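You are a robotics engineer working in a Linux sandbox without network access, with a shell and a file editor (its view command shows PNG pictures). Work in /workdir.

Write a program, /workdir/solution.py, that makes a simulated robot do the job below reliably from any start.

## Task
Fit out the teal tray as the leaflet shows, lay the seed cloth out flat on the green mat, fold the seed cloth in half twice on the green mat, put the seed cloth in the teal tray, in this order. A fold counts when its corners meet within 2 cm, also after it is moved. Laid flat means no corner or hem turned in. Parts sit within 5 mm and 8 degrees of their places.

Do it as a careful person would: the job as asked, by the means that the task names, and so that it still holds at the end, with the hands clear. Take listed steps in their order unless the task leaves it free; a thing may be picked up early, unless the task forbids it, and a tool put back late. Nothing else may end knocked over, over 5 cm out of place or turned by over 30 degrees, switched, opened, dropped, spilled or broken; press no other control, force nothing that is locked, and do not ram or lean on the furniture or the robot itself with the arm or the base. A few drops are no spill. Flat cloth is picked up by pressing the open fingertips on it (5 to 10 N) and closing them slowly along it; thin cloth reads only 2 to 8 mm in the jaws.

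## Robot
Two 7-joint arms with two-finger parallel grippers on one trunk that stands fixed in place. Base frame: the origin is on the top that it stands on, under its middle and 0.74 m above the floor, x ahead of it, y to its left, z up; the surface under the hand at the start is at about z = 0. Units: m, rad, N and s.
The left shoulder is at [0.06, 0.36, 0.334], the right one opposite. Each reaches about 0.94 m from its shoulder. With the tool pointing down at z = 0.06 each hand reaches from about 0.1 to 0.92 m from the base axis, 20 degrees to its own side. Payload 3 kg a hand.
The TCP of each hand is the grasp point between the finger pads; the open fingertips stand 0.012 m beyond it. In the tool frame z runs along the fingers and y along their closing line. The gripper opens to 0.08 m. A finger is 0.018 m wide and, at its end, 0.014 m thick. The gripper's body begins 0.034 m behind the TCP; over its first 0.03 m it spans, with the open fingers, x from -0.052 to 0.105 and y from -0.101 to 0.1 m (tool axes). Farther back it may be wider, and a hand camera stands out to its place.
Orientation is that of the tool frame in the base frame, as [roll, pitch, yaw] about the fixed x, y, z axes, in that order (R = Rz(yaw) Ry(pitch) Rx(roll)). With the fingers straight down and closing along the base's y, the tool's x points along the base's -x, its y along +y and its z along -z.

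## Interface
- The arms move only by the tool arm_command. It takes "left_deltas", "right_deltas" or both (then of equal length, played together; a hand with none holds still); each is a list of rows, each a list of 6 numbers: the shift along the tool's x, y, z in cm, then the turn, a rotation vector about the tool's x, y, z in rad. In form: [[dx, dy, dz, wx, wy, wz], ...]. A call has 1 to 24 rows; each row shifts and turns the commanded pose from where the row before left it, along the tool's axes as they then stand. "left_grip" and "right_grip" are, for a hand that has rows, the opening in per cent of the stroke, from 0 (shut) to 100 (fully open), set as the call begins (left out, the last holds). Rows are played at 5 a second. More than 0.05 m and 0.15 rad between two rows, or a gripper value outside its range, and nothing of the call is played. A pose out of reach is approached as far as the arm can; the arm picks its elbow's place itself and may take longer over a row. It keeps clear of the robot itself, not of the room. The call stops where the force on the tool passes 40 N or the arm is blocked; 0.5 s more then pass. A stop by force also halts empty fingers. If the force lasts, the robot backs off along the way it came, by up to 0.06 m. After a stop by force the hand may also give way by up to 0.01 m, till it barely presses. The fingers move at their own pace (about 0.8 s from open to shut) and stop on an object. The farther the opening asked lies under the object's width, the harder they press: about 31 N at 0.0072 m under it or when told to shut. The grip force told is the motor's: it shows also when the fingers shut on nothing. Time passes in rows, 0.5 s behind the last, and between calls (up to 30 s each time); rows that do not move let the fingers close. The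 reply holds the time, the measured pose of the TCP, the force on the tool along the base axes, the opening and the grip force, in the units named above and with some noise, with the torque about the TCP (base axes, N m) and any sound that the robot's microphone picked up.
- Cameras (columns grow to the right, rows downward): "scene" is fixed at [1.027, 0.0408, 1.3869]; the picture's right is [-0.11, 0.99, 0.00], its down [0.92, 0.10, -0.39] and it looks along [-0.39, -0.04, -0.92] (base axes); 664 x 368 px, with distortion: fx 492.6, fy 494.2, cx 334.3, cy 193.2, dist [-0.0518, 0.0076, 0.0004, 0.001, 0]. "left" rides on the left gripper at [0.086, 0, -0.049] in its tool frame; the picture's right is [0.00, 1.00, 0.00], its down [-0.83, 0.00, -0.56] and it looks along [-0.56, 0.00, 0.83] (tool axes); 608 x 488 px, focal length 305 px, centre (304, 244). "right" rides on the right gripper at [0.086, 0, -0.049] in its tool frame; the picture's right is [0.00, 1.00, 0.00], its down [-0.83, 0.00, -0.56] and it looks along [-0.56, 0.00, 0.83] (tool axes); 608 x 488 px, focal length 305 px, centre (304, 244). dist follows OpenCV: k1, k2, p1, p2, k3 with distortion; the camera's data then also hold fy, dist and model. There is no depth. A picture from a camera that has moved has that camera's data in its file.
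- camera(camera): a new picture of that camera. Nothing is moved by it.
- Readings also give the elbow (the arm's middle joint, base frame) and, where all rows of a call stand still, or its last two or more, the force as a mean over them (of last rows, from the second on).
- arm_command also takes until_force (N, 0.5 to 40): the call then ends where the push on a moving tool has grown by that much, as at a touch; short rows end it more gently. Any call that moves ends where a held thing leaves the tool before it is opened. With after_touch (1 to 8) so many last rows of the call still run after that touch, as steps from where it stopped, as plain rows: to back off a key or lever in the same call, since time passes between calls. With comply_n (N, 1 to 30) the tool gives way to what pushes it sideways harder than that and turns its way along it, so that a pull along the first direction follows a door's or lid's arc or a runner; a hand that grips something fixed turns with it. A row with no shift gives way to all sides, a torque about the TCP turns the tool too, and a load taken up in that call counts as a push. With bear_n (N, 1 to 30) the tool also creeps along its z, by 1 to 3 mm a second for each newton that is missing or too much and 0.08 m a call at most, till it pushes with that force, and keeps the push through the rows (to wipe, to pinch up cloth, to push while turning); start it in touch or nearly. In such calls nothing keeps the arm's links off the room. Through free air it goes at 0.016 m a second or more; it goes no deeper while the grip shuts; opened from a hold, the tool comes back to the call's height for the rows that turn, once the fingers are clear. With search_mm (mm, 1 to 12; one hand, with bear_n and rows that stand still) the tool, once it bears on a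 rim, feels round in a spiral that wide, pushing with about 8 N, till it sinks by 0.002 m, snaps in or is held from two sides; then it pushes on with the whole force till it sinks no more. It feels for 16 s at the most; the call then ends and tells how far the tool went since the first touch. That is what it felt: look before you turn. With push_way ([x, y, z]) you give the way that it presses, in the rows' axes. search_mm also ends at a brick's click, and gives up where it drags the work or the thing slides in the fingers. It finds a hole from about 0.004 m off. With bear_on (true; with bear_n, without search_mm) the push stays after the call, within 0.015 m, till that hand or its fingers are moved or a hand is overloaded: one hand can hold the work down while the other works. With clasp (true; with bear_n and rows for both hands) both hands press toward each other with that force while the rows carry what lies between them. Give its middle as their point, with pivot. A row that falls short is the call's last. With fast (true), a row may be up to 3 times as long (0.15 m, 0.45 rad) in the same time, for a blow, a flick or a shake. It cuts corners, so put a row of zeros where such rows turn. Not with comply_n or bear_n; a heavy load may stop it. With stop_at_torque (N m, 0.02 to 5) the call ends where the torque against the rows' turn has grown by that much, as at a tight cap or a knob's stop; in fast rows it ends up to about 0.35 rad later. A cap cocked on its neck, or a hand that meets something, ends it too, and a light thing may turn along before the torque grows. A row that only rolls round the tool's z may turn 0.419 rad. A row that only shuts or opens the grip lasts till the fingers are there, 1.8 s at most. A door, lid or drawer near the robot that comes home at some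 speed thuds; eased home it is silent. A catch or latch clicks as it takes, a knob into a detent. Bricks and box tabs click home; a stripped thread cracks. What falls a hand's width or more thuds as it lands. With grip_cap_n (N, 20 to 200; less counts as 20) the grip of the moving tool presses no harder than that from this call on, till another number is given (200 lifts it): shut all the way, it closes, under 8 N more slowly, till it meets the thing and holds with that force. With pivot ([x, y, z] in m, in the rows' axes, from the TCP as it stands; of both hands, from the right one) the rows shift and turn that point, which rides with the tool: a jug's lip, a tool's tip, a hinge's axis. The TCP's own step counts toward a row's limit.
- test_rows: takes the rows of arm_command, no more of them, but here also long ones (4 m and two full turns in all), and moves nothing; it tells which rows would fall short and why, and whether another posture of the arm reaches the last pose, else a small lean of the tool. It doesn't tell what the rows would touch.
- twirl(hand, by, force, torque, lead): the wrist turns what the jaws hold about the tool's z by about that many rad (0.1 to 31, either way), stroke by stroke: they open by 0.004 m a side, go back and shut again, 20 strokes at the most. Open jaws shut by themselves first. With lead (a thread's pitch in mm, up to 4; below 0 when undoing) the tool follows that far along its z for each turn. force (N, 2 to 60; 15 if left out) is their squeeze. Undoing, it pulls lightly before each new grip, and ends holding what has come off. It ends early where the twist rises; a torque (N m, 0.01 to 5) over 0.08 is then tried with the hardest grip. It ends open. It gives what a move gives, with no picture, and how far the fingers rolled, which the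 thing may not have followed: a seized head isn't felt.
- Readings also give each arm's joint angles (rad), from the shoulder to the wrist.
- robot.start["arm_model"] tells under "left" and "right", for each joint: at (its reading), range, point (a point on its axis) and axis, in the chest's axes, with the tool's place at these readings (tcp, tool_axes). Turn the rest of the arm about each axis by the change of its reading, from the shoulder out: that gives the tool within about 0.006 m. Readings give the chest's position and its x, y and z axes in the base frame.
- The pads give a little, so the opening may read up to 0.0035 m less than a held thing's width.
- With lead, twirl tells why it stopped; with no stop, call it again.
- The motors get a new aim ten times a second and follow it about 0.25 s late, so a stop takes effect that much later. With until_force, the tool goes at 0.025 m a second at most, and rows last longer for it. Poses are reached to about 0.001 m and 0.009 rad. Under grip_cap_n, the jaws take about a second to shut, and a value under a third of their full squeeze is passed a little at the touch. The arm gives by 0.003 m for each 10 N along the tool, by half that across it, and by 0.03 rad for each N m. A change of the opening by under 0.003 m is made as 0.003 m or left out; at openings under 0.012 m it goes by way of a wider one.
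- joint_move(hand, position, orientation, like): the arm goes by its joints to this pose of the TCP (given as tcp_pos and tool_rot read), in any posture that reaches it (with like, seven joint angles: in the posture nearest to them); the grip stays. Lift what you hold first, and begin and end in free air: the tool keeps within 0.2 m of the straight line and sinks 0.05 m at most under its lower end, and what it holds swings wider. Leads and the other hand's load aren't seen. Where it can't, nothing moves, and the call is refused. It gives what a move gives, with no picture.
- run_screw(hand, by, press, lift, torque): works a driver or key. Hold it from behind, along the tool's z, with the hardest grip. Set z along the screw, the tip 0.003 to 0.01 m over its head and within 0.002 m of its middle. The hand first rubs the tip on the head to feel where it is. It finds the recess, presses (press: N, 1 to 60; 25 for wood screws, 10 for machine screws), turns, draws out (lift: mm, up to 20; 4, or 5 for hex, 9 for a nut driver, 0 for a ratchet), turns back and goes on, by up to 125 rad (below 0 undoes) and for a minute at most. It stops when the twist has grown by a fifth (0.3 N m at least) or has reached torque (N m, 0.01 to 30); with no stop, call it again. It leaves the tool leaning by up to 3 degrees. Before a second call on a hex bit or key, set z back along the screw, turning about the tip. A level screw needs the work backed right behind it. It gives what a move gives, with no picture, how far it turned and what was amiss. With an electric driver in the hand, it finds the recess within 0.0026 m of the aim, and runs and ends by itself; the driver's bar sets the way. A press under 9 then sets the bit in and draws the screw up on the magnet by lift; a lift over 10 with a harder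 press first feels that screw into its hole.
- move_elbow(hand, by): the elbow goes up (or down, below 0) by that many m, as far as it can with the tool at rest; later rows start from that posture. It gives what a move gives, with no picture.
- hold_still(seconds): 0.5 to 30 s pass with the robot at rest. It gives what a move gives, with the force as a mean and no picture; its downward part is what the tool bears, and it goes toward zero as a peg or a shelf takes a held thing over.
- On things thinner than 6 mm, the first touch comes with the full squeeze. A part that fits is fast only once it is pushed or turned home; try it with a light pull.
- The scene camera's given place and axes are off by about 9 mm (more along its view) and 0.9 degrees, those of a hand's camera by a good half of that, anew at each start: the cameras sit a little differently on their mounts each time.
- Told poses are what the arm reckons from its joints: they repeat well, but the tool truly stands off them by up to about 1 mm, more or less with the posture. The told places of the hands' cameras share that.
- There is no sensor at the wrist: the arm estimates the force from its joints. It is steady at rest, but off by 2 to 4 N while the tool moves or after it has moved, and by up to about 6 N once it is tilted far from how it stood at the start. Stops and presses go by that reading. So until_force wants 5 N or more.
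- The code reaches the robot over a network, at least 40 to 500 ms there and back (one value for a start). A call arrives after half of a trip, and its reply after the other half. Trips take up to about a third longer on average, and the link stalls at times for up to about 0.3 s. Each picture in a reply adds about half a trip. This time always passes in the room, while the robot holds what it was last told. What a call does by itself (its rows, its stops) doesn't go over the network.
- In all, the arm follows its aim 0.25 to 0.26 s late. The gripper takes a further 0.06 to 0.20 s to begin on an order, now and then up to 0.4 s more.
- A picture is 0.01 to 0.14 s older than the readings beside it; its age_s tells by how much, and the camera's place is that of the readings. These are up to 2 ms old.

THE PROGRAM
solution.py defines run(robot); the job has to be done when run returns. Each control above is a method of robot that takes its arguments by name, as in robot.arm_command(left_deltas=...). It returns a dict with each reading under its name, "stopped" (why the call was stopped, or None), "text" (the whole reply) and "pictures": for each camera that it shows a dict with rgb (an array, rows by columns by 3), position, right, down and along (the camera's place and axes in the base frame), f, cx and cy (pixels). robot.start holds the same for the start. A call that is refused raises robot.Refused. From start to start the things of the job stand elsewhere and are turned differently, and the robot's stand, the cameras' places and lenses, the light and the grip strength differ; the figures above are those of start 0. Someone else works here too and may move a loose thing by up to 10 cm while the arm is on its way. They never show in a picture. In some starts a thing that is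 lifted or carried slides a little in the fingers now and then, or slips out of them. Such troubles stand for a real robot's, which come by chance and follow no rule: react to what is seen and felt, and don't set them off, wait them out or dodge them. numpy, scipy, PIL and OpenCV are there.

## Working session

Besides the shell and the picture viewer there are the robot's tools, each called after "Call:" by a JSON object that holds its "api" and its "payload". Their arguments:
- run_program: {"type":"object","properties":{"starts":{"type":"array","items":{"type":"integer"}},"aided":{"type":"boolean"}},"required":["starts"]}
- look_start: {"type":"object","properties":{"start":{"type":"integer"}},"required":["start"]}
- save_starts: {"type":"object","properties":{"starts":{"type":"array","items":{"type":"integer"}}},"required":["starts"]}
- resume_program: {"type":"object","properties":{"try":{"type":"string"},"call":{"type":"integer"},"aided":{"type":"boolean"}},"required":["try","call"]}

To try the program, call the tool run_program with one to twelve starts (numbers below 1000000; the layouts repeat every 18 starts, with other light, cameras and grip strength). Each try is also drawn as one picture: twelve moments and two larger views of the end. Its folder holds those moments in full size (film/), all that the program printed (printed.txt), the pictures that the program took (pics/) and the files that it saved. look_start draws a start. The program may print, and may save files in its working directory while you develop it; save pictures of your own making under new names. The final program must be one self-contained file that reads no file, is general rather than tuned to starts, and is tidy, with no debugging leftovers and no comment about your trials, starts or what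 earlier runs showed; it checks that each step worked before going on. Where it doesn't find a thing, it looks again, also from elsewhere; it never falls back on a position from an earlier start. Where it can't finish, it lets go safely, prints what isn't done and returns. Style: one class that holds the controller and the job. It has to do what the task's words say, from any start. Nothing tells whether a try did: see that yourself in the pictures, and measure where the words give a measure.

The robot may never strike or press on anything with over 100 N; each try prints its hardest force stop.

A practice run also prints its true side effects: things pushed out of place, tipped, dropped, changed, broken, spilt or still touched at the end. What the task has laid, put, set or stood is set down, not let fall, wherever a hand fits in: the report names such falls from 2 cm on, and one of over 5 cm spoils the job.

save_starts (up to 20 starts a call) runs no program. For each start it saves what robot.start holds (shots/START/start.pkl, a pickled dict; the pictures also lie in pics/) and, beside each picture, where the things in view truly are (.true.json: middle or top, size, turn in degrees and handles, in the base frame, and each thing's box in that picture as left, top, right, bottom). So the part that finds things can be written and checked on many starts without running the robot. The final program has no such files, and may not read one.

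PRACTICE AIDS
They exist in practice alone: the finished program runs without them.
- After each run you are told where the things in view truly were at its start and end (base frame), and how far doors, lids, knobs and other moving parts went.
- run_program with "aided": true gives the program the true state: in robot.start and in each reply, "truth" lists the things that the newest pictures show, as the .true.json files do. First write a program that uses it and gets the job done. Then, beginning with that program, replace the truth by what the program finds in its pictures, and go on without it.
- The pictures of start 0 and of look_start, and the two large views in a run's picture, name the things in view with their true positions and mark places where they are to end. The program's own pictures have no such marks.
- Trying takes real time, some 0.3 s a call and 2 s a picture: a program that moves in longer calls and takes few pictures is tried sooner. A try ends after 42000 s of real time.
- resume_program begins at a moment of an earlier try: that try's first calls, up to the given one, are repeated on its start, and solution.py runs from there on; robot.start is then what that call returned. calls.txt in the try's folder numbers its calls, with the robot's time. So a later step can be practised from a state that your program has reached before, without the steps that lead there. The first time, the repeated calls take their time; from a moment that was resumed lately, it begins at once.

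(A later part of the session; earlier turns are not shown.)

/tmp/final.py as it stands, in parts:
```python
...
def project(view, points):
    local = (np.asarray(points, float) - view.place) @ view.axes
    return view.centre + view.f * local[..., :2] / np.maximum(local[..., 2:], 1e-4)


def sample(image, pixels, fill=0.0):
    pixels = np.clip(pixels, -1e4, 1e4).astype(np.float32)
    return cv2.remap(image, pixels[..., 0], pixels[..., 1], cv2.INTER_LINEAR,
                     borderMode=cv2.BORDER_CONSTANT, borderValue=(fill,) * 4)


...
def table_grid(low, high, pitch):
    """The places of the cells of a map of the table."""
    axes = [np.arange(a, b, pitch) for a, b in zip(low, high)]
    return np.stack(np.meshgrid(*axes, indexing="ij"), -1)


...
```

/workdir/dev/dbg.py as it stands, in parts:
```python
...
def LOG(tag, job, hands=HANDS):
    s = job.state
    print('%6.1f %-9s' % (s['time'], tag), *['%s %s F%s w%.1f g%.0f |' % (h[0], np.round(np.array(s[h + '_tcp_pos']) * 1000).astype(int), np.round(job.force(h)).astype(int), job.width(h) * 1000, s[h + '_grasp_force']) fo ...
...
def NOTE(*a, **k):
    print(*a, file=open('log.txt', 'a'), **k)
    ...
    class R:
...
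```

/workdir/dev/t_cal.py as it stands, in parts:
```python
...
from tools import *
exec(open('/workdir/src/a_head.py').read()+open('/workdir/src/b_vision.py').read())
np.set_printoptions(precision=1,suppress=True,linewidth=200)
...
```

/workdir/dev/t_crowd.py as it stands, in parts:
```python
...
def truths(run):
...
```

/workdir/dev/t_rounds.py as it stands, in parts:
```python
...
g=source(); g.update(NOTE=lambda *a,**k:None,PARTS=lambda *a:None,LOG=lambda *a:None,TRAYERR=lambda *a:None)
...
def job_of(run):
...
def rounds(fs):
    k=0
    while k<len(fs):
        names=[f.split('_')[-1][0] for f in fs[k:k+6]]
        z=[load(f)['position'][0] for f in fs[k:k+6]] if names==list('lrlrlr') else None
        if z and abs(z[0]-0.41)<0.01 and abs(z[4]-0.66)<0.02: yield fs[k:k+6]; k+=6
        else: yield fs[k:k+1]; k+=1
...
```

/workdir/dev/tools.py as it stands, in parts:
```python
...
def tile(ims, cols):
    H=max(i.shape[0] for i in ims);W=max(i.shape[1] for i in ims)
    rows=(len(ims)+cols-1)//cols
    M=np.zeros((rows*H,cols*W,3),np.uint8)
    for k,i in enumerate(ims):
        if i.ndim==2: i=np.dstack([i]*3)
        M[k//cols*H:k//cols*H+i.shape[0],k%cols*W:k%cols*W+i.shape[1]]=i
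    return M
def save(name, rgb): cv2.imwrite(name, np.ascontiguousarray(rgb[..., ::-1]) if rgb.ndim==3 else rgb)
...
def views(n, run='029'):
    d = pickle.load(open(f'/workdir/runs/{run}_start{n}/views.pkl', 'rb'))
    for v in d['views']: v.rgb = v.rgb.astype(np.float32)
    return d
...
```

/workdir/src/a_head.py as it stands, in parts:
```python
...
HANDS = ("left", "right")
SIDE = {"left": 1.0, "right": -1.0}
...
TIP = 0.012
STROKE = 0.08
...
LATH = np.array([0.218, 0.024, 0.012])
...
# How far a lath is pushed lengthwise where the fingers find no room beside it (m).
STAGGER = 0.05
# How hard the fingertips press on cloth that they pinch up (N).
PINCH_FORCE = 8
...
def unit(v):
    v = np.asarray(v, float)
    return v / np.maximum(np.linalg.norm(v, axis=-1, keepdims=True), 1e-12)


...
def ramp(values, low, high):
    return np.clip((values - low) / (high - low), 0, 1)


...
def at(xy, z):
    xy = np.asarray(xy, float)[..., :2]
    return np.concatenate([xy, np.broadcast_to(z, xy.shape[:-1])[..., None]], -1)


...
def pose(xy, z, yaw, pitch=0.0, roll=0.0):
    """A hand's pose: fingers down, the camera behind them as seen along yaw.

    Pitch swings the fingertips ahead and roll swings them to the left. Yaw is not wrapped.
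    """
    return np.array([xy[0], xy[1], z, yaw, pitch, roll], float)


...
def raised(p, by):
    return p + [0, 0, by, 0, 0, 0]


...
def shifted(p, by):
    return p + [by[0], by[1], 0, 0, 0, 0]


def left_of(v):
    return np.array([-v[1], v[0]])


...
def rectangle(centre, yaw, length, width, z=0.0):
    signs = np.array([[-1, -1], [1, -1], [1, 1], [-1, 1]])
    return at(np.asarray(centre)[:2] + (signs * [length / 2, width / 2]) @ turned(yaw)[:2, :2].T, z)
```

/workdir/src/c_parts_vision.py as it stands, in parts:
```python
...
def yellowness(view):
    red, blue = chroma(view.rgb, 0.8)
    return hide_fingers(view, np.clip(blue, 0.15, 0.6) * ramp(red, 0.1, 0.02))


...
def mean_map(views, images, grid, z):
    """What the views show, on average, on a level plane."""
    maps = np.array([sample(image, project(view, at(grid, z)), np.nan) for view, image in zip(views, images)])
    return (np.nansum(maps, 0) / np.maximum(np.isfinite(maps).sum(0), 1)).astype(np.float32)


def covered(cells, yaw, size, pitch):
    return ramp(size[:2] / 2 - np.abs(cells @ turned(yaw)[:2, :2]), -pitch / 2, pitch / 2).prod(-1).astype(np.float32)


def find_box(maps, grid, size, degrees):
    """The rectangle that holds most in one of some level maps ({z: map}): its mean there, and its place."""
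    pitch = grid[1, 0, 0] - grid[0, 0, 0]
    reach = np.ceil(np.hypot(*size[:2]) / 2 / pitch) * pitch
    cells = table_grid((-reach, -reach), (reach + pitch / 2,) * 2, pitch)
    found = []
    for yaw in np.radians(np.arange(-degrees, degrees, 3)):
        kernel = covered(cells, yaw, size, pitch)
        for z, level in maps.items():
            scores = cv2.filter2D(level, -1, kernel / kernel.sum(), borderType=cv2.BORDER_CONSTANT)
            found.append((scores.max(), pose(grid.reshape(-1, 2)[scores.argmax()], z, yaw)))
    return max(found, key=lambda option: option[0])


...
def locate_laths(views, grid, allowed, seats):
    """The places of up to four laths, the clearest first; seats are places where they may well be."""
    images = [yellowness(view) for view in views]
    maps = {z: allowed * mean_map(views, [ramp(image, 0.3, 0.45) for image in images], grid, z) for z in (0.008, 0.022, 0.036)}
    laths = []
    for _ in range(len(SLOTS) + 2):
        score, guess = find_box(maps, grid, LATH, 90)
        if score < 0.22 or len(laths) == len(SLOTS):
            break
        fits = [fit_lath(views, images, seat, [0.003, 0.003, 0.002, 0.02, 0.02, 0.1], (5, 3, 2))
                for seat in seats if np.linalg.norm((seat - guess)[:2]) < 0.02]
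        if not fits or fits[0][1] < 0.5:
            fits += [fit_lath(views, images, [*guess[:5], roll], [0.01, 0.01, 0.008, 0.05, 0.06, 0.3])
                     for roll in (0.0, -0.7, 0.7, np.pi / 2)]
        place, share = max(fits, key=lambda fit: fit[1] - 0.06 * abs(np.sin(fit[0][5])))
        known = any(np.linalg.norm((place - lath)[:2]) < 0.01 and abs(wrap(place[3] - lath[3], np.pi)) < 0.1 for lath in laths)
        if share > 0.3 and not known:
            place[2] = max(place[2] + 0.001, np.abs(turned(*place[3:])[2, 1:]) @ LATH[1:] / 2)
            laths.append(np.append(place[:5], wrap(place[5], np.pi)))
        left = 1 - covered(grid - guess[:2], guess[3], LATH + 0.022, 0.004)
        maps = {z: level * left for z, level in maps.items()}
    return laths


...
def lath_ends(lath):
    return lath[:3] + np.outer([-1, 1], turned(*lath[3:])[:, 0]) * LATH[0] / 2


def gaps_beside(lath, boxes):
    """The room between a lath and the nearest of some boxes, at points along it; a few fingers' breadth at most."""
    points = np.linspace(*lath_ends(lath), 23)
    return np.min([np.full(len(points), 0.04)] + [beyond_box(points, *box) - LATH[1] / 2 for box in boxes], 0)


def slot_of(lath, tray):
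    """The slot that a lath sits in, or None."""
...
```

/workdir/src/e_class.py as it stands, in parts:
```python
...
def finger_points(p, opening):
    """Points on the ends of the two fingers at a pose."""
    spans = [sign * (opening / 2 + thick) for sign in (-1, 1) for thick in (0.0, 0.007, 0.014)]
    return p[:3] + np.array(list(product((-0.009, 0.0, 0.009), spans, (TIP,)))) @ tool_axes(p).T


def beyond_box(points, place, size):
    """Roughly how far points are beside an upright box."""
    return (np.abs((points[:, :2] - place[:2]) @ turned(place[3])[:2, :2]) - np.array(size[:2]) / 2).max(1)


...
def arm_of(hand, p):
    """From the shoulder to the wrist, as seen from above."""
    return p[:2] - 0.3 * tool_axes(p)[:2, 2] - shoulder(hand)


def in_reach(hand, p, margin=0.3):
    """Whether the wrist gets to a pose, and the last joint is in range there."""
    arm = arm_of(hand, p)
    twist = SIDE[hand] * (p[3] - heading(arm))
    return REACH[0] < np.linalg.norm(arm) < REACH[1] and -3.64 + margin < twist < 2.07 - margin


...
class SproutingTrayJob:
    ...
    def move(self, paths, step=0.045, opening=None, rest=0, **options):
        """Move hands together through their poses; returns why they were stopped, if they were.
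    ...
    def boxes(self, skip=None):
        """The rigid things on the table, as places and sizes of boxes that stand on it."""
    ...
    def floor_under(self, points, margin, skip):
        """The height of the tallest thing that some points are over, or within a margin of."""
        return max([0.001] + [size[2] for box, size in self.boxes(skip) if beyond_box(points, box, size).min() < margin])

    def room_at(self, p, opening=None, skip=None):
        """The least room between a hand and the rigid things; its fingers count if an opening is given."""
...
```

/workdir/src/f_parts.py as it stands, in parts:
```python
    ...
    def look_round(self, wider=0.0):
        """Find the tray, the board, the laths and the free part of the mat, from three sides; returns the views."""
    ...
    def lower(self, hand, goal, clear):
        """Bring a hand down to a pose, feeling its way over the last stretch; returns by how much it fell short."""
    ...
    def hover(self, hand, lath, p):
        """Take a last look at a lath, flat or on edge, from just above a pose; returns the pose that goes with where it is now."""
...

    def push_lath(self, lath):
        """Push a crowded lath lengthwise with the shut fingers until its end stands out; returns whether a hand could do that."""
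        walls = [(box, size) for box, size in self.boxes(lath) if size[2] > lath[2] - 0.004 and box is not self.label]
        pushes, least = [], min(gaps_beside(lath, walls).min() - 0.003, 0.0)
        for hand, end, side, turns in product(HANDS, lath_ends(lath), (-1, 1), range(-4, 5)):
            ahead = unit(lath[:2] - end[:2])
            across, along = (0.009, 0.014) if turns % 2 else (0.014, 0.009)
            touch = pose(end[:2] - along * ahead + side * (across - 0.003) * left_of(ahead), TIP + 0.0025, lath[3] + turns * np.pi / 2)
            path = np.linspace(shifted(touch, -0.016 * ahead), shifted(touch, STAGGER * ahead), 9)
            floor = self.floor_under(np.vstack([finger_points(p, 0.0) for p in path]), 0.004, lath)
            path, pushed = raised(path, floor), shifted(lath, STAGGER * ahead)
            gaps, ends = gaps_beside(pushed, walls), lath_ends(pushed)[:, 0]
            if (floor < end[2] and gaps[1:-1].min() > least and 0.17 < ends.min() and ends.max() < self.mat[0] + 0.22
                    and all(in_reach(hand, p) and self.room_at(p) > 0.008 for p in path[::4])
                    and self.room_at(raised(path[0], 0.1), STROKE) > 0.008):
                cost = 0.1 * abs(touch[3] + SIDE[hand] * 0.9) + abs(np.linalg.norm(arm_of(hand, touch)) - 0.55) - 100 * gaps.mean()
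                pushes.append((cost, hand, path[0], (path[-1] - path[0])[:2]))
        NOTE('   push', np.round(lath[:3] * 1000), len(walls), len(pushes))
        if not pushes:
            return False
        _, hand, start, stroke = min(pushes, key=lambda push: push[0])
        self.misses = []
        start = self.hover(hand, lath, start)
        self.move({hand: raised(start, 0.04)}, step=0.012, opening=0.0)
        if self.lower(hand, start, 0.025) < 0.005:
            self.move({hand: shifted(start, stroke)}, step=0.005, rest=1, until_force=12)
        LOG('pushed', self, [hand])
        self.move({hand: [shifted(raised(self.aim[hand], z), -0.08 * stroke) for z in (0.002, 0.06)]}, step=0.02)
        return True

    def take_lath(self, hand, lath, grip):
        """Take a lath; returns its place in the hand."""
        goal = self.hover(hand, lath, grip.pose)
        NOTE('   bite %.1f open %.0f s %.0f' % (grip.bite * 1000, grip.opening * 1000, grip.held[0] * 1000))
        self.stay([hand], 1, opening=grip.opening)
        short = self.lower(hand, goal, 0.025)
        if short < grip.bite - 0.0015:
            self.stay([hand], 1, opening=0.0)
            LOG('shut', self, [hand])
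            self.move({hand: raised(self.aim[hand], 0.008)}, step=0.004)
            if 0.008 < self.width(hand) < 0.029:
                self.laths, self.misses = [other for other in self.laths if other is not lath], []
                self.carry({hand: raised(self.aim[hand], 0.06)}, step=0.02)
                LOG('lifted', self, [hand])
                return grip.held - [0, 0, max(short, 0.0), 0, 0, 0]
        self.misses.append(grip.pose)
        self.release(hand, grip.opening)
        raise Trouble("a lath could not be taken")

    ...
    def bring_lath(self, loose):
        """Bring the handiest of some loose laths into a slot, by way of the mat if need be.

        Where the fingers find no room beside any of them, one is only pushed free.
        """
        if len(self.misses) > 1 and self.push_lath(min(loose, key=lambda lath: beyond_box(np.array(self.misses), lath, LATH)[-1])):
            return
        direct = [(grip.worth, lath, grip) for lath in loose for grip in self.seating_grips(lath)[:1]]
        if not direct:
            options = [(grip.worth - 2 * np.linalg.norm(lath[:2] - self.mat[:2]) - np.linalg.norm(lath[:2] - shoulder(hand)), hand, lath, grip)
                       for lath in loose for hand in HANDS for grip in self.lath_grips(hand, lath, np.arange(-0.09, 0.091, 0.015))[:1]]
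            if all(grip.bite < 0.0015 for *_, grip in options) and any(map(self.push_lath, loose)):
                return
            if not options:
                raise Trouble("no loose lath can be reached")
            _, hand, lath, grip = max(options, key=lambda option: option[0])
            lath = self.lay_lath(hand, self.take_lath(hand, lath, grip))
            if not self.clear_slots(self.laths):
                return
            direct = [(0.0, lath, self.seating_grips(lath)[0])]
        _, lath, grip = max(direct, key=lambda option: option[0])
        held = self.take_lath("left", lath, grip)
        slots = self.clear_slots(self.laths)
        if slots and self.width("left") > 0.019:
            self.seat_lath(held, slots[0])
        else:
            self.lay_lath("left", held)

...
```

Call:
{"api": "run_program", "payload": {"starts": [4,17,22,35,5,9], "aided": true}}

```text
start 4: the program ran to its end; ended at 602 s after 282 calls; force stops 0; side effects: none; picture: runs/146_start4/film.png
truly, at the start (base frame, m): teal tray middle [0.522, 0.372, 0.016], turned 94.0 degrees; bamboo lath middle [0.356, -0.233, 0.006], turned 4.0 degrees; bamboo lath middle [0.56, -0.287, 0.022], turned 90.0 degrees; bamboo lath middle [0.56, -0.233, 0.022], turned 90.0 degrees; bamboo lath middle [0.577, -0.146, 0.012], turned 175.0 degrees; white seed label middle [0.391, -0.23, 0.049], turned 90.0 degrees; seed cloth middle [0.447, 0.104, 0.026], its own corners [[0.55, 0.122, 0.013], [0.466, 0.117, 0.001], [0.357, 0.12, 0.001], [0.464, 0.063, 0.04]], 15% lying open; green mat top [0.51, 0.055, 0.0], turned 90.0 degrees; teal tray top [0.528, 0.372, 0.016], turned 94.0 degrees; parts board middle [0.53, -0.26, 0.014], turned 90.0 degrees
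truly, at the end (base frame, m): teal tray middle [0.521, 0.373, 0.016], turned 94.0 degrees; bamboo lath middle [0.526, 0.401, 0.01], turned 94.0 degrees; bamboo lath middle [0.534, 0.297, 0.01], turned 94.0 degrees; bamboo lath middle [0.528, 0.349, 0.01], turned -86.0 degrees; bamboo lath middle [0.523, 0.452, 0.01], turned -86.0 degrees; white seed label middle [0.391, -0.211, 0.053], turned 89.0 degrees; seed cloth middle [0.447, 0.104, 0.026], its own corners [[0.55, 0.122, 0.013], [0.466, 0.117, 0.001], [0.357, 0.12, 0.001], [0.464, 0.063, 0.04]], 15% lying open; green mat top [0.51, 0.055, 0.0], turned 90.0 degrees; teal tray top [0.528, 0.374, 0.016], turned 94.0 degrees; parts board middle [0.53, -0.26, 0.014], turned 90.0 degrees

start 17: the program ran to its end; ended at 499 s after 283 calls; force stops 0; side effects: none; picture: runs/146_start17/film.png
truly, at the start (base frame, m): teal tray middle [0.522, 0.37, 0.016], turned 86.0 degrees; bamboo lath middle [0.461, -0.39, 0.012], turned -86.0 degrees; bamboo lath middle [0.539, -0.297, 0.022], turned 95.0 degrees; bamboo lath middle [0.535, -0.243, 0.022], turned 95.0 degrees; bamboo lath middle [0.529, -0.156, 0.006], turned -85.0 degrees; white seed label middle [0.366, -0.255, 0.049], turned 95.0 degrees; seed cloth middle [0.513, 0.03, 0.025], its own corners [[0.621, 0.017, 0.031], [0.548, 0.04, 0.001], [0.424, 0.037, 0.001], [0.541, 0.002, 0.033]], 15% lying open; green mat top [0.51, 0.055, 0.0], turned 90.0 degrees; teal tray top [0.529, 0.37, 0.016], turned 86.0 degrees; parts board middle [0.507, -0.273, 0.014], turned 95.0 degrees; leaflet middle [0.189, 0.063, 0.133], turned 84.0 degrees
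truly, at the end (base frame, m): teal tray middle [0.522, 0.369, 0.016], turned 87.0 degrees; bamboo lath middle [0.534, 0.447, 0.01], turned 87.0 degrees; bamboo lath middle [0.525, 0.343, 0.01], turned 87.0 degrees; bamboo lath middle [0.524, 0.29, 0.01], turned 87.0 degrees; bamboo lath middle [0.529, 0.394, 0.01], turned -93.0 degrees; white seed label middle [0.366, -0.255, 0.049], turned 95.0 degrees; seed cloth middle [0.513, 0.031, 0.023], its own corners [[0.621, 0.017, 0.026], [0.548, 0.04, 0.001], [0.423, 0.038, 0.001], [0.541, 0.004, 0.035]], 16% lying open; green mat top [0.51, 0.055, 0.0], turned 90.0 degrees; teal tray top [0.528, 0.369, 0.016], turned 87.0 degrees; parts board middle [0.507, -0.273, 0.014], turned 95.0 degrees

start 22: the program ran to its end; ended at 762 s after 404 calls; force stops 0; side effects: none; picture: runs/146_start22/film.png
truly, at the start (base frame, m): teal tray middle [0.522, 0.372, 0.016], turned 94.0 degrees; bamboo lath middle [0.356, -0.233, 0.006], turned 4.0 degrees; bamboo lath middle [0.56, -0.287, 0.022], turned 90.0 degrees; bamboo lath middle [0.56, -0.233, 0.022], turned 90.0 degrees; bamboo lath middle [0.577, -0.146, 0.012], turned 175.0 degrees; white seed label middle [0.391, -0.23, 0.049], turned 90.0 degrees; seed cloth middle [0.447, 0.104, 0.026], its own corners [[0.55, 0.122, 0.013], [0.466, 0.117, 0.001], [0.357, 0.12, 0.001], [0.464, 0.063, 0.04]], 15% lying open; green mat top [0.51, 0.055, 0.0], turned 90.0 degrees; teal tray top [0.528, 0.372, 0.016], turned 94.0 degrees; parts board middle [0.53, -0.26, 0.014], turned 90.0 degrees
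truly, at the end (base frame, m): teal tray middle [0.521, 0.374, 0.016], turned 94.0 degrees; bamboo lath middle [0.527, 0.401, 0.01], turned 94.0 degrees; bamboo lath middle [0.319, -0.255, 0.021], turned 90.0 degrees; bamboo lath middle [0.32, -0.225, 0.021], turned 93.0 degrees; bamboo lath middle [0.524, 0.453, 0.01], turned -86.0 degrees; white seed label middle [0.201, -0.231, 0.049], turned 93.0 degrees; seed cloth middle [0.447, 0.104, 0.026], its own corners [[0.55, 0.122, 0.013], [0.466, 0.117, 0.001], [0.357, 0.12, 0.001], [0.464, 0.063, 0.04]], 15% lying open; green mat top [0.51, 0.055, 0.0], turned 90.0 degrees; teal tray top [0.528, 0.374, 0.016], turned 94.0 degrees; parts board middle [0.342, -0.254, 0.014], turned 93.0 degrees
the laths are not all in their slots

start 35: the program ran to its end; ended at 468 s after 259 calls; force stops 0; side effects: none; picture: runs/146_start35/film.png
truly, at the start (base frame, m): teal tray middle [0.522, 0.37, 0.016], turned 86.0 degrees; bamboo lath middle [0.461, -0.39, 0.012], turned -86.0 degrees; bamboo lath middle [0.539, -0.297, 0.022], turned 95.0 degrees; bamboo lath middle [0.535, -0.243, 0.022], turned 95.0 degrees; bamboo lath middle [0.529, -0.156, 0.006], turned -85.0 degrees; white seed label middle [0.366, -0.255, 0.049], turned 95.0 degrees; seed cloth middle [0.513, 0.03, 0.025], its own corners [[0.621, 0.017, 0.031], [0.548, 0.04, 0.001], [0.424, 0.037, 0.001], [0.541, 0.002, 0.033]], 15% lying open; green mat top [0.51, 0.055, 0.0], turned 90.0 degrees; teal tray top [0.529, 0.37, 0.016], turned 86.0 degrees; parts board middle [0.507, -0.273, 0.014], turned 95.0 degrees; leaflet middle [0.189, 0.063, 0.133], turned 84.0 degrees
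truly, at the end (base frame, m): teal tray middle [0.522, 0.37, 0.016], turned 86.0 degrees; bamboo lath middle [0.533, 0.447, 0.01], turned 86.0 degrees; bamboo lath middle [0.523, 0.293, 0.01], turned 86.0 degrees; bamboo lath middle [0.525, 0.344, 0.01], turned 87.0 degrees; bamboo lath middle [0.531, 0.396, 0.01], turned -93.0 degrees; white seed label middle [0.366, -0.255, 0.049], turned 95.0 degrees; seed cloth middle [0.513, 0.03, 0.025], its own corners [[0.621, 0.017, 0.031], [0.548, 0.04, 0.001], [0.424, 0.037, 0.001], [0.541, 0.002, 0.033]], 15% lying open; green mat top [0.51, 0.055, 0.0], turned 90.0 degrees; teal tray top [0.529, 0.369, 0.016], turned 86.0 degrees; parts board middle [0.507, -0.273, 0.014], turned 95.0 degrees

start 5: the program ran to its end; ended at 444 s after 260 calls; force stops 0; side effects: none; picture: runs/146_start5/film.png
truly, at the start (base frame, m): teal tray middle [0.509, 0.225, 0.016], turned 83.0 degrees; bamboo lath middle [0.424, -0.535, 0.011], turned 61.0 degrees; bamboo lath middle [0.519, -0.441, 0.022], turned 84.0 degrees; bamboo lath middle [0.525, -0.387, 0.022], turned 84.0 degrees; bamboo lath middle [0.422, -0.312, 0.019], turned -98.0 degrees; white seed label middle [0.357, -0.366, 0.049], turned 84.0 degrees; seed cloth middle [0.474, -0.092, 0.021], its own corners [[0.575, -0.084, 0.012], [0.502, -0.07, 0.001], [0.387, -0.08, 0.001], [0.489, -0.13, 0.001]], 17% lying open; green mat top [0.51, -0.095, 0.0], turned 90.0 degrees; teal tray top [0.515, 0.224, 0.016], turned 83.0 degrees; parts board middle [0.492, -0.411, 0.014], turned 84.0 degrees
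truly, at the end (base frame, m): teal tray middle [0.508, 0.225, 0.016], turned 83.0 degrees; bamboo lath middle [0.517, 0.25, 0.01], turned -97.0 degrees; bamboo lath middle [0.511, 0.199, 0.01], turned -97.0 degrees; bamboo lath middle [0.505, 0.148, 0.01], turned -97.0 degrees; bamboo lath middle [0.525, 0.303, 0.01], turned 83.0 degrees; white seed label middle [0.357, -0.366, 0.049], turned 84.0 degrees; seed cloth middle [0.474, -0.092, 0.021], its own corners [[0.575, -0.084, 0.012], [0.502, -0.07, 0.001], [0.387, -0.08, 0.001], [0.489, -0.13, 0.001]], 17% lying open; green mat top [0.51, -0.095, 0.0], turned 90.0 degrees; teal tray top [0.515, 0.225, 0.016], turned 83.0 degrees; parts board middle [0.492, -0.411, 0.014], turned 84.0 degrees

start 9: the program ran to its end; ended at 446 s after 255 calls; force stops 0; side effects: none; picture: runs/146_start9/film.png
truly, at the start (base frame, m): teal tray middle [0.514, 0.329, 0.016], turned 95.0 degrees; bamboo lath middle [0.581, -0.47, 0.011], turned -138.0 degrees; bamboo lath middle [0.539, -0.342, 0.022], turned 90.0 degrees; bamboo lath middle [0.539, -0.288, 0.022], turned 90.0 degrees; bamboo lath middle [0.509, -0.213, 0.016], turned 76.0 degrees; white seed label middle [0.37, -0.286, 0.049], turned 90.0 degrees; seed cloth middle [0.452, -0.017, 0.021], its own corners [[0.558, -0.043, 0.018], [0.473, -0.025, 0.001], [0.359, -0.014, 0.001], [0.484, -0.042, 0.034]], 17% lying open; green mat top [0.51, 0.005, 0.0], turned 90.0 degrees; teal tray top [0.521, 0.33, 0.016], turned 95.0 degrees; parts board middle [0.509, -0.315, 0.014], turned 90.0 degrees; leaflet middle [0.163, -0.013, 0.133], turned 91.0 degrees
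truly, at the end (base frame, m): teal tray middle [0.514, 0.327, 0.016], turned 96.0 degrees; bamboo lath middle [0.517, 0.355, 0.01], turned -84.0 degrees; bamboo lath middle [0.528, 0.25, 0.01], turned 95.0 degrees; bamboo lath middle [0.522, 0.303, 0.01], turned 96.0 degrees; bamboo lath middle [0.511, 0.406, 0.01], turned 96.0 degrees; white seed label middle [0.37, -0.286, 0.049], turned 90.0 degrees; seed cloth middle [0.452, -0.017, 0.021], its own corners [[0.558, -0.043, 0.018], [0.473, -0.025, 0.001], [0.359, -0.014, 0.001], [0.484, -0.042, 0.034]], 17% lying open; green mat top [0.51, 0.005, 0.0], turned 90.0 degrees; teal tray top [0.52, 0.328, 0.016], turned 96.0 degrees; parts board middle [0.509, -0.315, 0.014], turned 90.0 degrees
```

```bash
cd /workdir && for s in 22 4 17 35 5 9; do echo == $s; grep -E "push|TROUBLE" runs/146_start$s/log.txt | cut -c1-150 | head -24; done; grep -E "round|lath \[.*None|push|hover" runs/146_start22/log.txt | cut -c1-150 | sed -n 20,48p
```

```text
== 22
TROUBLE what was held slipped from the fingers
TROUBLE a lath could not be taken
   push [ 560. -254.   22.] 7 4
 330.1 pushed    r [ 632 -259   29] F[0 0 0] w0.0 g25 |  rt324
   push [ 509. -255.   21.] 7 4
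 369.7 pushed    r [ 584 -255   30] F[ 2  1 -1] w0.0 g22 |  rt362
TROUBLE a lath could not be taken
TROUBLE no loose lath was found
TROUBLE a lath could not be taken
   push [ 514. -226.   22.] 7 3
 512.6 pushed    r [ 585 -219   30] F[1 0 1] w0.0 g24 |  rt500
   push [ 462. -255.   21.] 7 0
   push [ 463. -226.   25.] 7 0
TROUBLE no loose lath can be reached
TROUBLE a lath could not be taken
TROUBLE a lath could not be taken
   push [ 464. -226.   25.] 7 0
   push [ 463. -254.   21.] 7 4
 651.6 pushed    r [ 536 -260   30] F[3 2 0] w0.0 g23 |  rt625
   push [ 417. -224.   26.] 7 0
   push [ 415. -252.   22.] 7 6
 689.9 pushed    r [ 488 -258   30] F[ 2  2 -1] w0.0 g25 |  rt658
   push [ 367. -252.   25.] 7 6
 727.6 pushed    r [ 441 -258   29] F[1 1 0] w0.0 g25 |  rt692
== 4
   push [ 560. -258.   22.] 7 4
 308.3 pushed    r [ 633 -264   30] F[0 0 1] w0.0 g29 |  rt288
   push [ 510. -229.   27.] 7 0
   push [ 512. -259.   22.] 7 4
 354.7 pushed    r [ 586 -269   29] F[ 2  0 -1] w0.0 g25 |  rt332
TROUBLE no loose lath was found
== 17
TROUBLE a lath could not be taken
   push [ 535. -239.   22.] 7 4
 314.9 pushed    r [ 602 -226   30] F[ 0 -1  2] w0.0 g20 |  rt312
== 35
   push [ 537. -269.   22.] 7 4
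 273.9 pushed    r [ 610 -271   30] F[1 0 0] w0.0 g23 |  rt276
== 5
   push [ 523. -385.   22.] 7 4
 258.3 pushed    r [ 599 -388   31] F[2 0 0] w0.0 g32 |  rt261
== 9
   push [ 539. -318.   22.] 7 4
 260.5 pushed    r [ 612 -323   30] F[1 2 0] w0.0 g30 |  rt261
 259.8 round board [ 0.531 -0.26   0.004  0.002] rt265
     lath [ 560. -254.   22.] [-0.  0.  0.] None ([0.56, -0.253, 0.022], 90.0, 0)
     lath [ 560. -227.   26.] [  1.   3. -41.] None ([0.56, -0.229, 0.022], 90.0, 0)
   hover right [ 11.    2.  -23.5] [0.47 0.56 0.6 ]
 304.0 round board [ 0.531 -0.26   0.004 -0.   ] rt304
     lath [ 560. -254.   22.] [0. 0. 0.] None ([0.56, -0.253, 0.022], 90.0, 0)
     lath [ 560. -226.   22.] [-0.  0.  0.] None ([0.56, -0.229, 0.022], 90.0, 0)
   push [ 560. -254.   22.] 7 4
   hover right [-1.5  0.3  1.3] [0.49 0.49 0.33]
 330.1 pushed    r [ 632 -259   29] F[0 0 0] w0.0 g25 |  rt324
 343.2 round board [ 0.53  -0.26   0.004  0.001] rt342
     lath [ 509. -255.   21.] [ -1.   2. -11.] None ([0.51, -0.254, 0.021], 90.0, 4)
     lath [ 509. -226.   26.] [ -0.   0. -38.] None
   push [ 509. -255.   21.] 7 4
   hover right [ 0.5  1.2 34.3] [0.53 0.58 0.66]
 369.7 pushed    r [ 584 -255   30] F[ 2  1 -1] w0.0 g22 |  rt362
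 381.2 round board [ 0.484 -0.259  0.004  0.027] rt380
     lath [ 462. -254.   21.] [  1.   1. -17.] None ([0.462, -0.255, 0.021], 91.0, 4)
   hover right [-4.   0.8 -9.6] [0.5  0.76 0.39]
 422.1 round board [ 0.484 -0.259  0.004  0.027] rt418
 441.5 round board [ 0.484 -0.26   0.004  0.026] rt442
     lath [ 514. -226.   22.] [1. 0. 0.] None ([0.514, -0.227, 0.022], 91.0, 0)
     lath [ 460. -256.    8.] [  1.   2. -12.] None ([0.462, -0.255, 0.021], 91.0, 4)
   hover left [ 0.8 -0.7  1.9] [0.5  0.5  0.21]
 485.6 round board [ 0.484 -0.259  0.004  0.026] rt482
     lath [ 514. -226.   22.] [1. 0. 0.] None ([0.514, -0.227, 0.022], 91.0, 0)
     lath [ 462. -254.   21.] [  1.   1. -16.] None ([0.462, -0.255, 0.021], 91.0, 4)
   push [ 514. -226.   22.] 7 3
   hover right [-0.7 -1.9  2.8] [0.85 0.85 0.88]
```

```bash
cd /workdir && cat > dev/t_maps.py <<'E'
import sys,time; sys.path.insert(0,'/workdir/dev')
from t_crowd import *
ims=[]
for a in sys.argv[1:]:
    run,ks=a.split(':')
    job,fs=job_of(run); R=[r for r in rounds(fs) if len(r)==6]; T=truths(run)
    for k in map(int,ks.split(',')):
        job.queue=list(R[k]); views=job.look_round()
        grid=table_grid((job.board[0]-0.2,job.board[1]-0.08),(job.board[0]+0.2,job.board[1]+0.1),0.001)
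        images=[ramp(yellowness(v),0.3,0.45) for v in views]
        m=mean_map(views,images,grid,0.022)
        row=[np.dstack([m*255]*3).astype(np.uint8)]+[np.clip(sample(v.rgb,project(v,at(grid,0.028))),0,255).astype(np.uint8) for v in views[1::2]]
        for l in job.laths:
            c=((rectangle(l,l[3],*LATH[:2])[:,:2]-grid[0,0])*1000)[:,::-1].astype(np.int32)
            cv2.polylines(row[0],[c],True,(255,0,0),1)
        print(run,k,[(np.round(l[:3]*1000).tolist(),np.round(np.degrees(l[3:])).tolist()) for l in job.laths if l[1]<0],[t for t in T[k] if t[1]<0])
        ims+=row
save('v/maps.png',tile(ims,8))
E
python3 dev/t_maps.py 146_start22:7,8,9,10
```

```text
146_start22 7 [] []
146_start22 8 [([514.0, -226.0, 22.0], [1.0, 0.0, 0.0]), ([460.0, -256.0, 8.0], [1.0, 2.0, -12.0])] [(0.514, -0.227, 0.022, 91.0, 0.0), (0.462, -0.255, 0.021, 91.0, 4.0)]
146_start22 9 [([514.0, -226.0, 22.0], [1.0, 0.0, 0.0]), ([462.0, -254.0, 21.0], [1.0, 1.0, -16.0])] [(0.514, -0.227, 0.022, 91.0, 0.0), (0.462, -0.255, 0.021, 91.0, 4.0)]
146_start22 10 [([462.0, -255.0, 21.0], [1.0, 3.0, -7.0]), ([463.0, -226.0, 25.0], [2.0, 4.0, -42.0])] [(0.462, -0.255, 0.021, 91.0, 4.0), (0.463, -0.229, 0.021, 92.0, 4.0)]
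```

```bash
cd /workdir && python3 dev/t_maps.py 146_start22:5,6,7,8
```

```text
146_start22 5 [([509.0, -255.0, 21.0], [-1.0, 2.0, -11.0]), ([509.0, -226.0, 26.0], [-0.0, 0.0, -38.0])] [(0.51, -0.254, 0.021, 90.0, 4.0)]
146_start22 6 [([462.0, -254.0, 21.0], [1.0, 1.0, -17.0])] [(0.462, -0.255, 0.021, 91.0, 4.0)]
146_start22 7 [] []
146_start22 8 [([514.0, -226.0, 22.0], [1.0, 0.0, 0.0]), ([460.0, -256.0, 8.0], [1.0, 2.0, -12.0])] [(0.514, -0.227, 0.022, 91.0, 0.0), (0.462, -0.255, 0.021, 91.0, 4.0)]
```

View /workdir/v/maps.png

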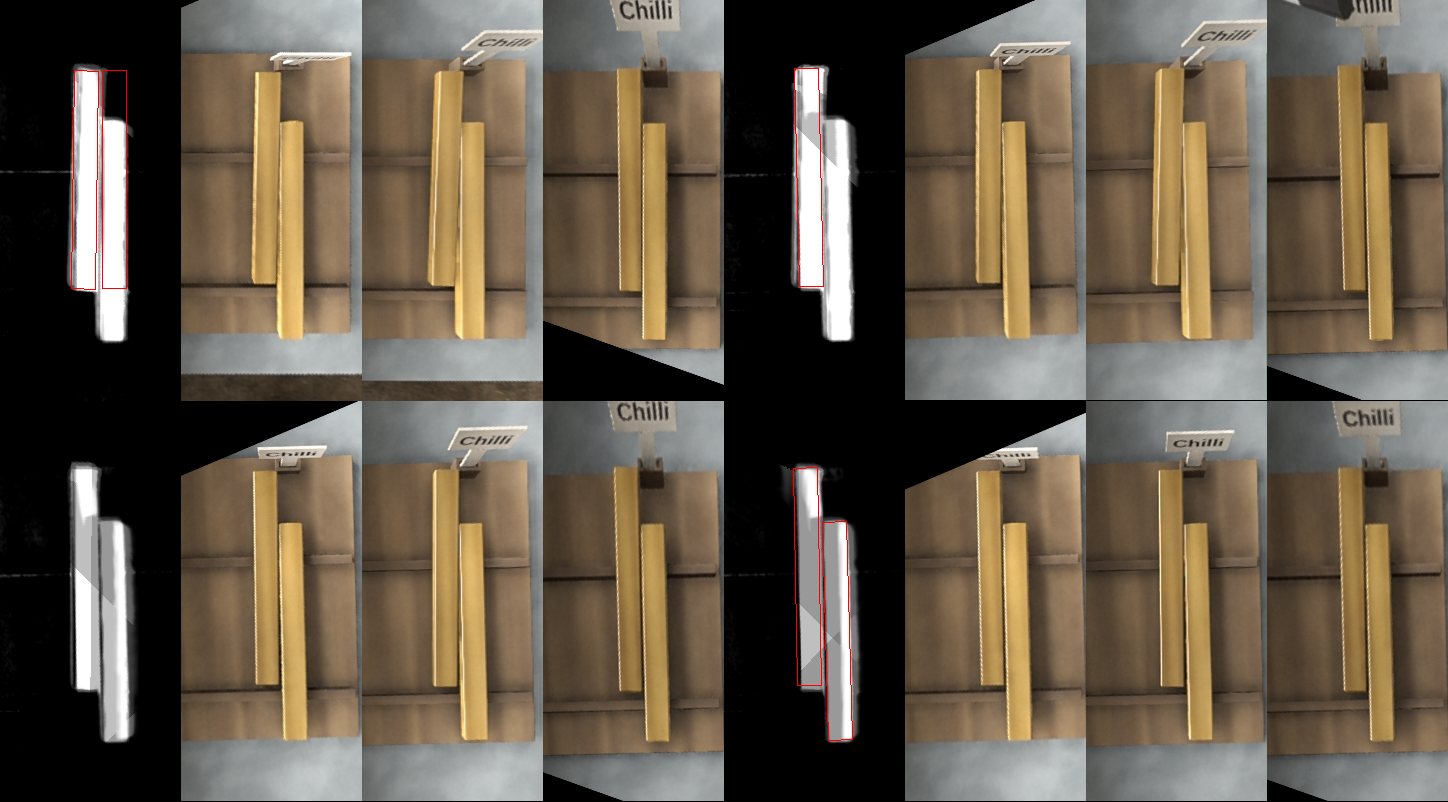

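```bash
cd /workdir && (python3 dev/t_crowd.py 146_start22 146_start4 > /tmp/a2.txt & python3 dev/t_crowd.py 146_start17 146_start35 146_start5 146_start9 > /tmp/b2.txt; wait) && python3 - <<'E'
p='src/c_parts_vision.py'; s=open(p).read()
s=s.replace('''def find_box(maps, grid, size, degrees):
    """The rectangle that holds most in one of some level maps ({z: map}): its mean there, and its place."""
    pitch = grid[1, 0, 0] - grid[0, 0, 0]
    reach = np.ceil(np.hypot(*size[:2]) / 2 / pitch) * pitch
''','''def find_box(maps, grid, size, degrees, rim_weight=0.0):
    """The rectangle that holds most in one of some level maps ({z: map}), and least around it: its score and its place."""
    pitch = grid[1, 0, 0] - grid[0, 0, 0]
    reach = np.ceil(np.hypot(*size[:2] + 0.02) / 2 / pitch) * pitch
''')
s=s.replace('''        kernel = covered(cells, yaw, size, pitch)
        for z, level in maps.items():
            scores = cv2.filter2D(level, -1, kernel / kernel.sum(), borderType=cv2.BORDER_CONSTANT)
''','''        inside = covered(cells, yaw, size, pitch)
        rim = covered(cells, yaw, size + 0.02, pitch) - inside
        kernel = inside / inside.sum() - rim_weight * rim / rim.sum()
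        for z, level in maps.items():
            scores = cv2.filter2D(level, -1, kernel, borderType=cv2.BORDER_CONSTANT)
''')
s=s.replace('''find_box(maps, grid, LATH, 90)
        if score < 0.22''','''find_box(maps, grid, LATH, 90, 0.5)
        if score < 0.18''')
open(p,'w').write(s)
p='src/f_parts.py'; s=open(p).read()
a=s.index("    def push_lath(self, lath):"); b=s.index("    def take_lath(self")
s=s[:a]+'''    def lath_pushes(self, lath):
        """The ways in which shut fingers can push a lath lengthwise without its running into anything."""
        walls = [(box, size) for box, size in self.boxes(lath) if size[2] > lath[2] - 0.004]
        pushes = []
        for end in lath_ends(lath):
            ahead = unit(lath[:2] - end[:2])
            pushed = shifted(lath, STAGGER * ahead)
            if any(abs(x - self.mat[0] + 0.07) > 0.26 for x in lath_ends(pushed)[:, 0]) or any(
                    gaps_beside(pushed, [wall])[1:-1].min() + 0.002 < min(gaps_beside(lath, [wall])[5:-5].min(), 0.006) for wall in walls):
                continue
            gain = np.mean(gaps_beside(pushed, walls) - gaps_beside(lath, walls))
            for hand, side, turns in product(HANDS, (-1, 1), range(-4, 5)):
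                across, along = (0.009, 0.014) if turns % 2 else (0.014, 0.009)
                touch = pose(end[:2] - along * ahead + side * (across - 0.003) * left_of(ahead), TIP + 0.0025, lath[3] + turns * np.pi / 2)
                path = np.linspace(shifted(touch, -0.016 * ahead), shifted(touch, STAGGER * ahead), 9)
                floor = self.floor_under(np.vstack([finger_points(p, 0.0) for p in path]), 0.004, lath)
                path = raised(path, floor)
                if (floor < end[2] and all(in_reach(hand, p) and self.room_at(p) > 0.008 for p in path[::4])
                        and self.room_at(raised(path[0], 0.1), STROKE) > 0.008):
                    worth = 100 * gain - 0.1 * abs(touch[3] + SIDE[hand] * 0.9) - abs(np.linalg.norm(arm_of(hand, touch)) - 0.55)
                    pushes.append(SimpleNamespace(hand=hand, lath=lath, pose=path[0], stroke=(path[-1] - path[0])[:2], worth=worth))
        return pushes

    def push_lath(self, crowded):
        """Push one of some crowded laths lengthwise until its end stands out; returns whether a hand could do that."""
        push = max((push for lath in crowded for push in self.lath_pushes(lath)), key=lambda push: push.worth, default=None)
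        NOTE('   push', len(crowded), push and (np.round(push.lath[:3] * 1000), np.round(push.stroke * 1000), round(push.worth, 2)))
        if push is None:
            return False
        hand, self.misses = push.hand, []
        start = self.hover(hand, push.lath, push.pose)
        self.move({hand: raised(start, 0.04)}, step=0.012, opening=0.0)
        if self.lower(hand, start, 0.025) < 0.005:
            self.move({hand: shifted(start, push.stroke)}, step=0.005, rest=1, until_force=12)
        LOG('pushed', self, [hand])
        self.move({hand: [shifted(raised(self.aim[hand], z), -0.08 * push.stroke) for z in (0.002, 0.06)]}, step=0.02)
        return True

'''+s[b:]
s=s.replace("self.push_lath(min(loose, key=lambda lath: beyond_box(np.array(self.misses), lath, LATH)[-1]))","self.push_lath([lath for lath in loose if beyond_box(np.array(self.misses), lath, LATH)[-1] < 0.04])")
s=s.replace("any(map(self.push_lath, loose))","self.push_lath(loose)")
open(p,'w').write(s)
p='src/a_head.py'; s=open(p).read()
s=s.replace("STAGGER = 0.05\n","STAGGER = 0.045\n")
open(p,'w').write(s)
E
(python3 dev/t_crowd.py 146_start22 146_start4 > /tmp/a3.txt & python3 dev/t_crowd.py 146_start17 146_start35 146_start5 146_start9 > /tmp/b3.txt; wait)
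big() { python3 - "$@" <<'E'
import sys,re
for f in sys.argv[1:]:
    for l in open(f):
        m=re.search(r'err \[([^\]]*)\]',l)
        if not m or any(abs(float(v))>t for v,t in zip(m[1].split(),(6,4,4))): print(re.sub(' +',' ',l.rstrip()))
E
}; echo BEFORE; big /tmp/a2.txt /tmp/b2.txt; echo AFTER; big /tmp/a3.txt /tmp/b3.txt
```

```text
BEFORE
146_start22 166_left.png [ 560. -229. 22.] 0.0 err [0. 2.3 4.3] 41 None
146_start22 271_left.png [ 462. -255. 21.] 4.0 err [ -2.4 -1.3 -12.6] 9 None
146_start22 317_left.png [ 463. -229. 21.] 4.0 err [0.5 2.5 4.2] 38 None
146_start22 328_left.png [ 463. -229. 21.] 4.0 err [0.4 2.6 5.1] 42 None
146_start22 374_left.png [ 463. -229. 21.] 4.0 err [0.8 2.7 4.4] 38 None
146_start22 394_left.png [ 416. -226. 21.] 4.0 err [1.2 2.1 4.7] 37 None
146_start22 415_left.png [ 366. -254. 21.] 4.0 err [1.1 2.2 4.1] 24 None
146_start22 415_left.png [ 368. -225. 21.] 4.0 err [1.9 1.8 5. ] 38 None
146_start22 435_left.png [ 319. -255. 21.] 4.0 err [0.4 2.7 4.9] 7 None
146_start22 435_left.png [ 320. -225. 21.] 4.0 err [1.4 3.3 4.2] 35 None
84 median [0.4 0.7 0.8 9.5] p90 [ 1.4 2.6 4.2 22.8]
146_start17 013_left.png [ 529. -156. 6.] 0.0 err [ 0.5 -2.1 4.9] 15 None
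146_start17 062_left.png [ 529. -156. 6.] 0.0 err [ 0.6 -2. 5.1] 16 None
146_start17 090_left.png [ 536. -265. 22.] 0.0 err [ 0.1 2.7 -6.2] 82 None
146_start17 090_left.png [ 529. -156. 6.] 0.0 err [ 0.7 -2.2 5.3] 14 None
146_start17 130_left.png [ 529. -156. 6.] 0.0 err [ 0.7 -2. 4.9] 15 None
146_start17 210_left.png [ 484. -244. 21.] 4.0 err [0.9 1.9 5.4] 40 None
146_start35 013_left.png [ 529. -156. 6.] 0.0 err [ 0.4 -2.2 5.5] 15 None
146_start35 097_left.png [ 529. -156. 6.] 0.0 err [ 1. -2.1 5.3] 16 None
146_start35 180_left.png [ 487. -275. 21.] 4.0 err [0.7 1.1 4.2] 10 None
146_start5 098_left.png [ 522. -417. 22.] 0.0 err [-2.4 2.3 4.5] 22 None
146_start5 179_left.png [ 477. -383. 21.] 4.0 err [-1.1 3.3 6.1] 38 None
112 median [0.5 0.7 0.3 nan] p90 [1.5 2.1 3.6 nan]
AFTER
146_start22 317_left.png [ 463. -229. 21.] 4.0 err [0.5 2.5 4.2] 38 None
146_start22 328_left.png [ 463. -229. 21.] 4.0 err [0.5 2.6 5.1] 42 None
146_start22 374_left.png [ 463. -229. 21.] 4.0 err [0.8 2.7 4.4] 38 None
146_start22 394_left.png [ 416. -226. 21.] 4.0 err [1.2 2.1 4.7] 37 None
146_start22 415_left.png [ 368. -225. 21.] 4.0 err [1.9 1.8 5. ] 38 None
146_start22 435_left.png [ 319. -255. 21.] 4.0 err [0.4 2.7 5. ] 7 None
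146_start22 435_left.png [ 320. -225. 21.] 4.0 err [1.4 3.3 4.2] 35 None
84 median [0.4 0.7 0.8 nan] p90 [1.3 2.5 3. nan]
146_start17 013_left.png [ 529. -156. 6.] 0.0 err [ 0.5 -2.1 4.9] 15 None
146_start17 062_left.png [ 529. -156. 6.] 0.0 err [ 0.6 -2. 5.1] 16 None
146_start17 090_left.png [ 529. -156. 6.] 0.0 err [ 0.7 -2.2 5.3] 14 None
146_start17 130_left.png [ 529. -156. 6.] 0.0 err [ 0.7 -2. 4.9] 15 None
146_start17 210_left.png [ 484. -244. 21.] 4.0 err [0.9 1.9 5.4] 40 None
146_start35 013_left.png [ 529. -156. 6.] 0.0 err [ 0.4 -2.2 5.5] 15 None
146_start35 097_left.png [ 529. -156. 6.] 0.0 err [ 1. -2.1 5.3] 16 None
146_start35 180_left.png [ 487. -275. 21.] 4.0 err [0.7 1.1 4.1] 10 None
146_start5 098_left.png [ 522. -417. 22.] 0.0 err [-2.4 2.3 4.5] 22 None
146_start5 179_left.png [ 477. -383. 21.] 4.0 err [-1.1 3.3 6.1] 38 None
112 median [0.5 0.7 0.3 nan] p90 [1.5 2.1 3.5 nan]/workdir/dev/t_crowd.py:25: RuntimeWarning: invalid value encountered in arccos
  tilt=np.degrees(np.arccos(abs(turned(*l[3:])[2,2]))); dt=tilt-min(c[4],180-c[4])
/workdir/dev/t_crowd.py:25: RuntimeWarning: invalid value encountered in arccos
  tilt=np.degrees(np.arccos(abs(turned(*l[3:])[2,2]))); dt=tilt-min(c[4],180-c[4])
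/workdir/dev/t_crowd.py:25: RuntimeWarning: invalid value encountered in arccos
  tilt=np.degrees(np.arccos(abs(turned(*l[3:])[2,2]))); dt=tilt-min(c[4],180-c[4])
```

```bash
cd /workdir && python3 dev/t_maps.py 146_start22:5,6,7,8 146_start4:6,7,8; cat > dev/t_same.py <<'E'
"""locate_laths now against an older source, on every look round of some runs"""
import sys; sys.path.insert(0,'/workdir/dev')
from t_rounds import *
import t_rounds
old={}; exec(''.join(open(f).read() for f in sorted(glob.glob('/workdir/dev/old/src_140/*.py'))),old)
new=t_rounds.g['locate_laths']; got={}
def both(*a):
    got['old']=old['locate_laths'](*a); r=new(*a); got['new']=[l.copy() for l in r]; return r
t_rounds.g['locate_laths']=both
f=lambda l,job:f"{np.round(l[:3]*1000).astype(int)}{np.round(np.degrees(l[3:])).astype(int)} {None if job.tray is None else slot_of(l,job.tray)}"
n=0
for run in sys.argv[1:]:
    job,fs=job_of(run)
    for r in rounds(fs):
        if len(r)<6: continue
        job.queue=list(r); job.look_round(); n+=1
        for a,b in (('old','new'),('new','old')):
            for l in got[a]:
                if not any(np.linalg.norm((l-m)[:3])<0.006 and (job.tray is None or slot_of(l,job.tray)==slot_of(m,job.tray)) for m in got[b]): print(run,r[0].split('/')[-1][:4],'only',a,f(l,job),flush=True)
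        if len(got['new'])<4: print(run,r[0].split('/')[-1][:4],'count',len(got['old']),len(got['new']))
print(n,'rounds')
E
export OMP_NUM_THREADS=1 OPENBLAS_NUM_THREADS=1
nohup python3 dev/t_same.py $(cd runs; ls -d 139_*) > /tmp/a4.txt 2>&1 &
nohup python3 dev/t_same.py $(cd runs; ls -d 140_*) > /tmp/b4.txt 2>&1 &
sleep 480; cat /tmp/a4.txt /tmp/b4.txt
```

```text
146_start22 5 [([559.0, -228.0, 22.0], [-0.0, 0.0, 0.0]), ([510.0, -255.0, 21.0], [-1.0, 2.0, -10.0])] [(0.51, -0.254, 0.021, 90.0, 4.0)]
146_start22 6 [([513.0, -227.0, 22.0], [2.0, 0.0, 0.0]), ([462.0, -254.0, 22.0], [1.0, 1.0, -5.0])] [(0.462, -0.255, 0.021, 91.0, 4.0)]
146_start22 7 [([463.0, -252.0, 21.0], [1.0, 3.0, -1.0]), ([514.0, -226.0, 22.0], [2.0, 0.0, 0.0])] []
146_start22 8 [([514.0, -226.0, 22.0], [1.0, 0.0, 0.0]), ([462.0, -254.0, 23.0], [1.0, 2.0, -3.0])] [(0.514, -0.227, 0.022, 91.0, 0.0), (0.462, -0.255, 0.021, 91.0, 4.0)]
146_start4 6 [([560.0, -230.0, 22.0], [-0.0, 0.0, 0.0]), ([465.0, -258.0, 21.0], [-1.0, -5.0, -1.0])] [(0.56, -0.233, 0.022, 90.0, 0.0), (0.464, -0.26, 0.02, 89.0, 4.0)]
146_start4 7 [([465.0, -259.0, 19.0], [-1.0, -4.0, -6.0])] [(0.464, -0.26, 0.02, 89.0, 4.0)]
146_start4 8 [] []
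140_start109 159_ only new [ 475 -437   11][ 0  0 31] None
140_start109 215_ only new [ 476 -435    7][ 0  0 -4] None
```

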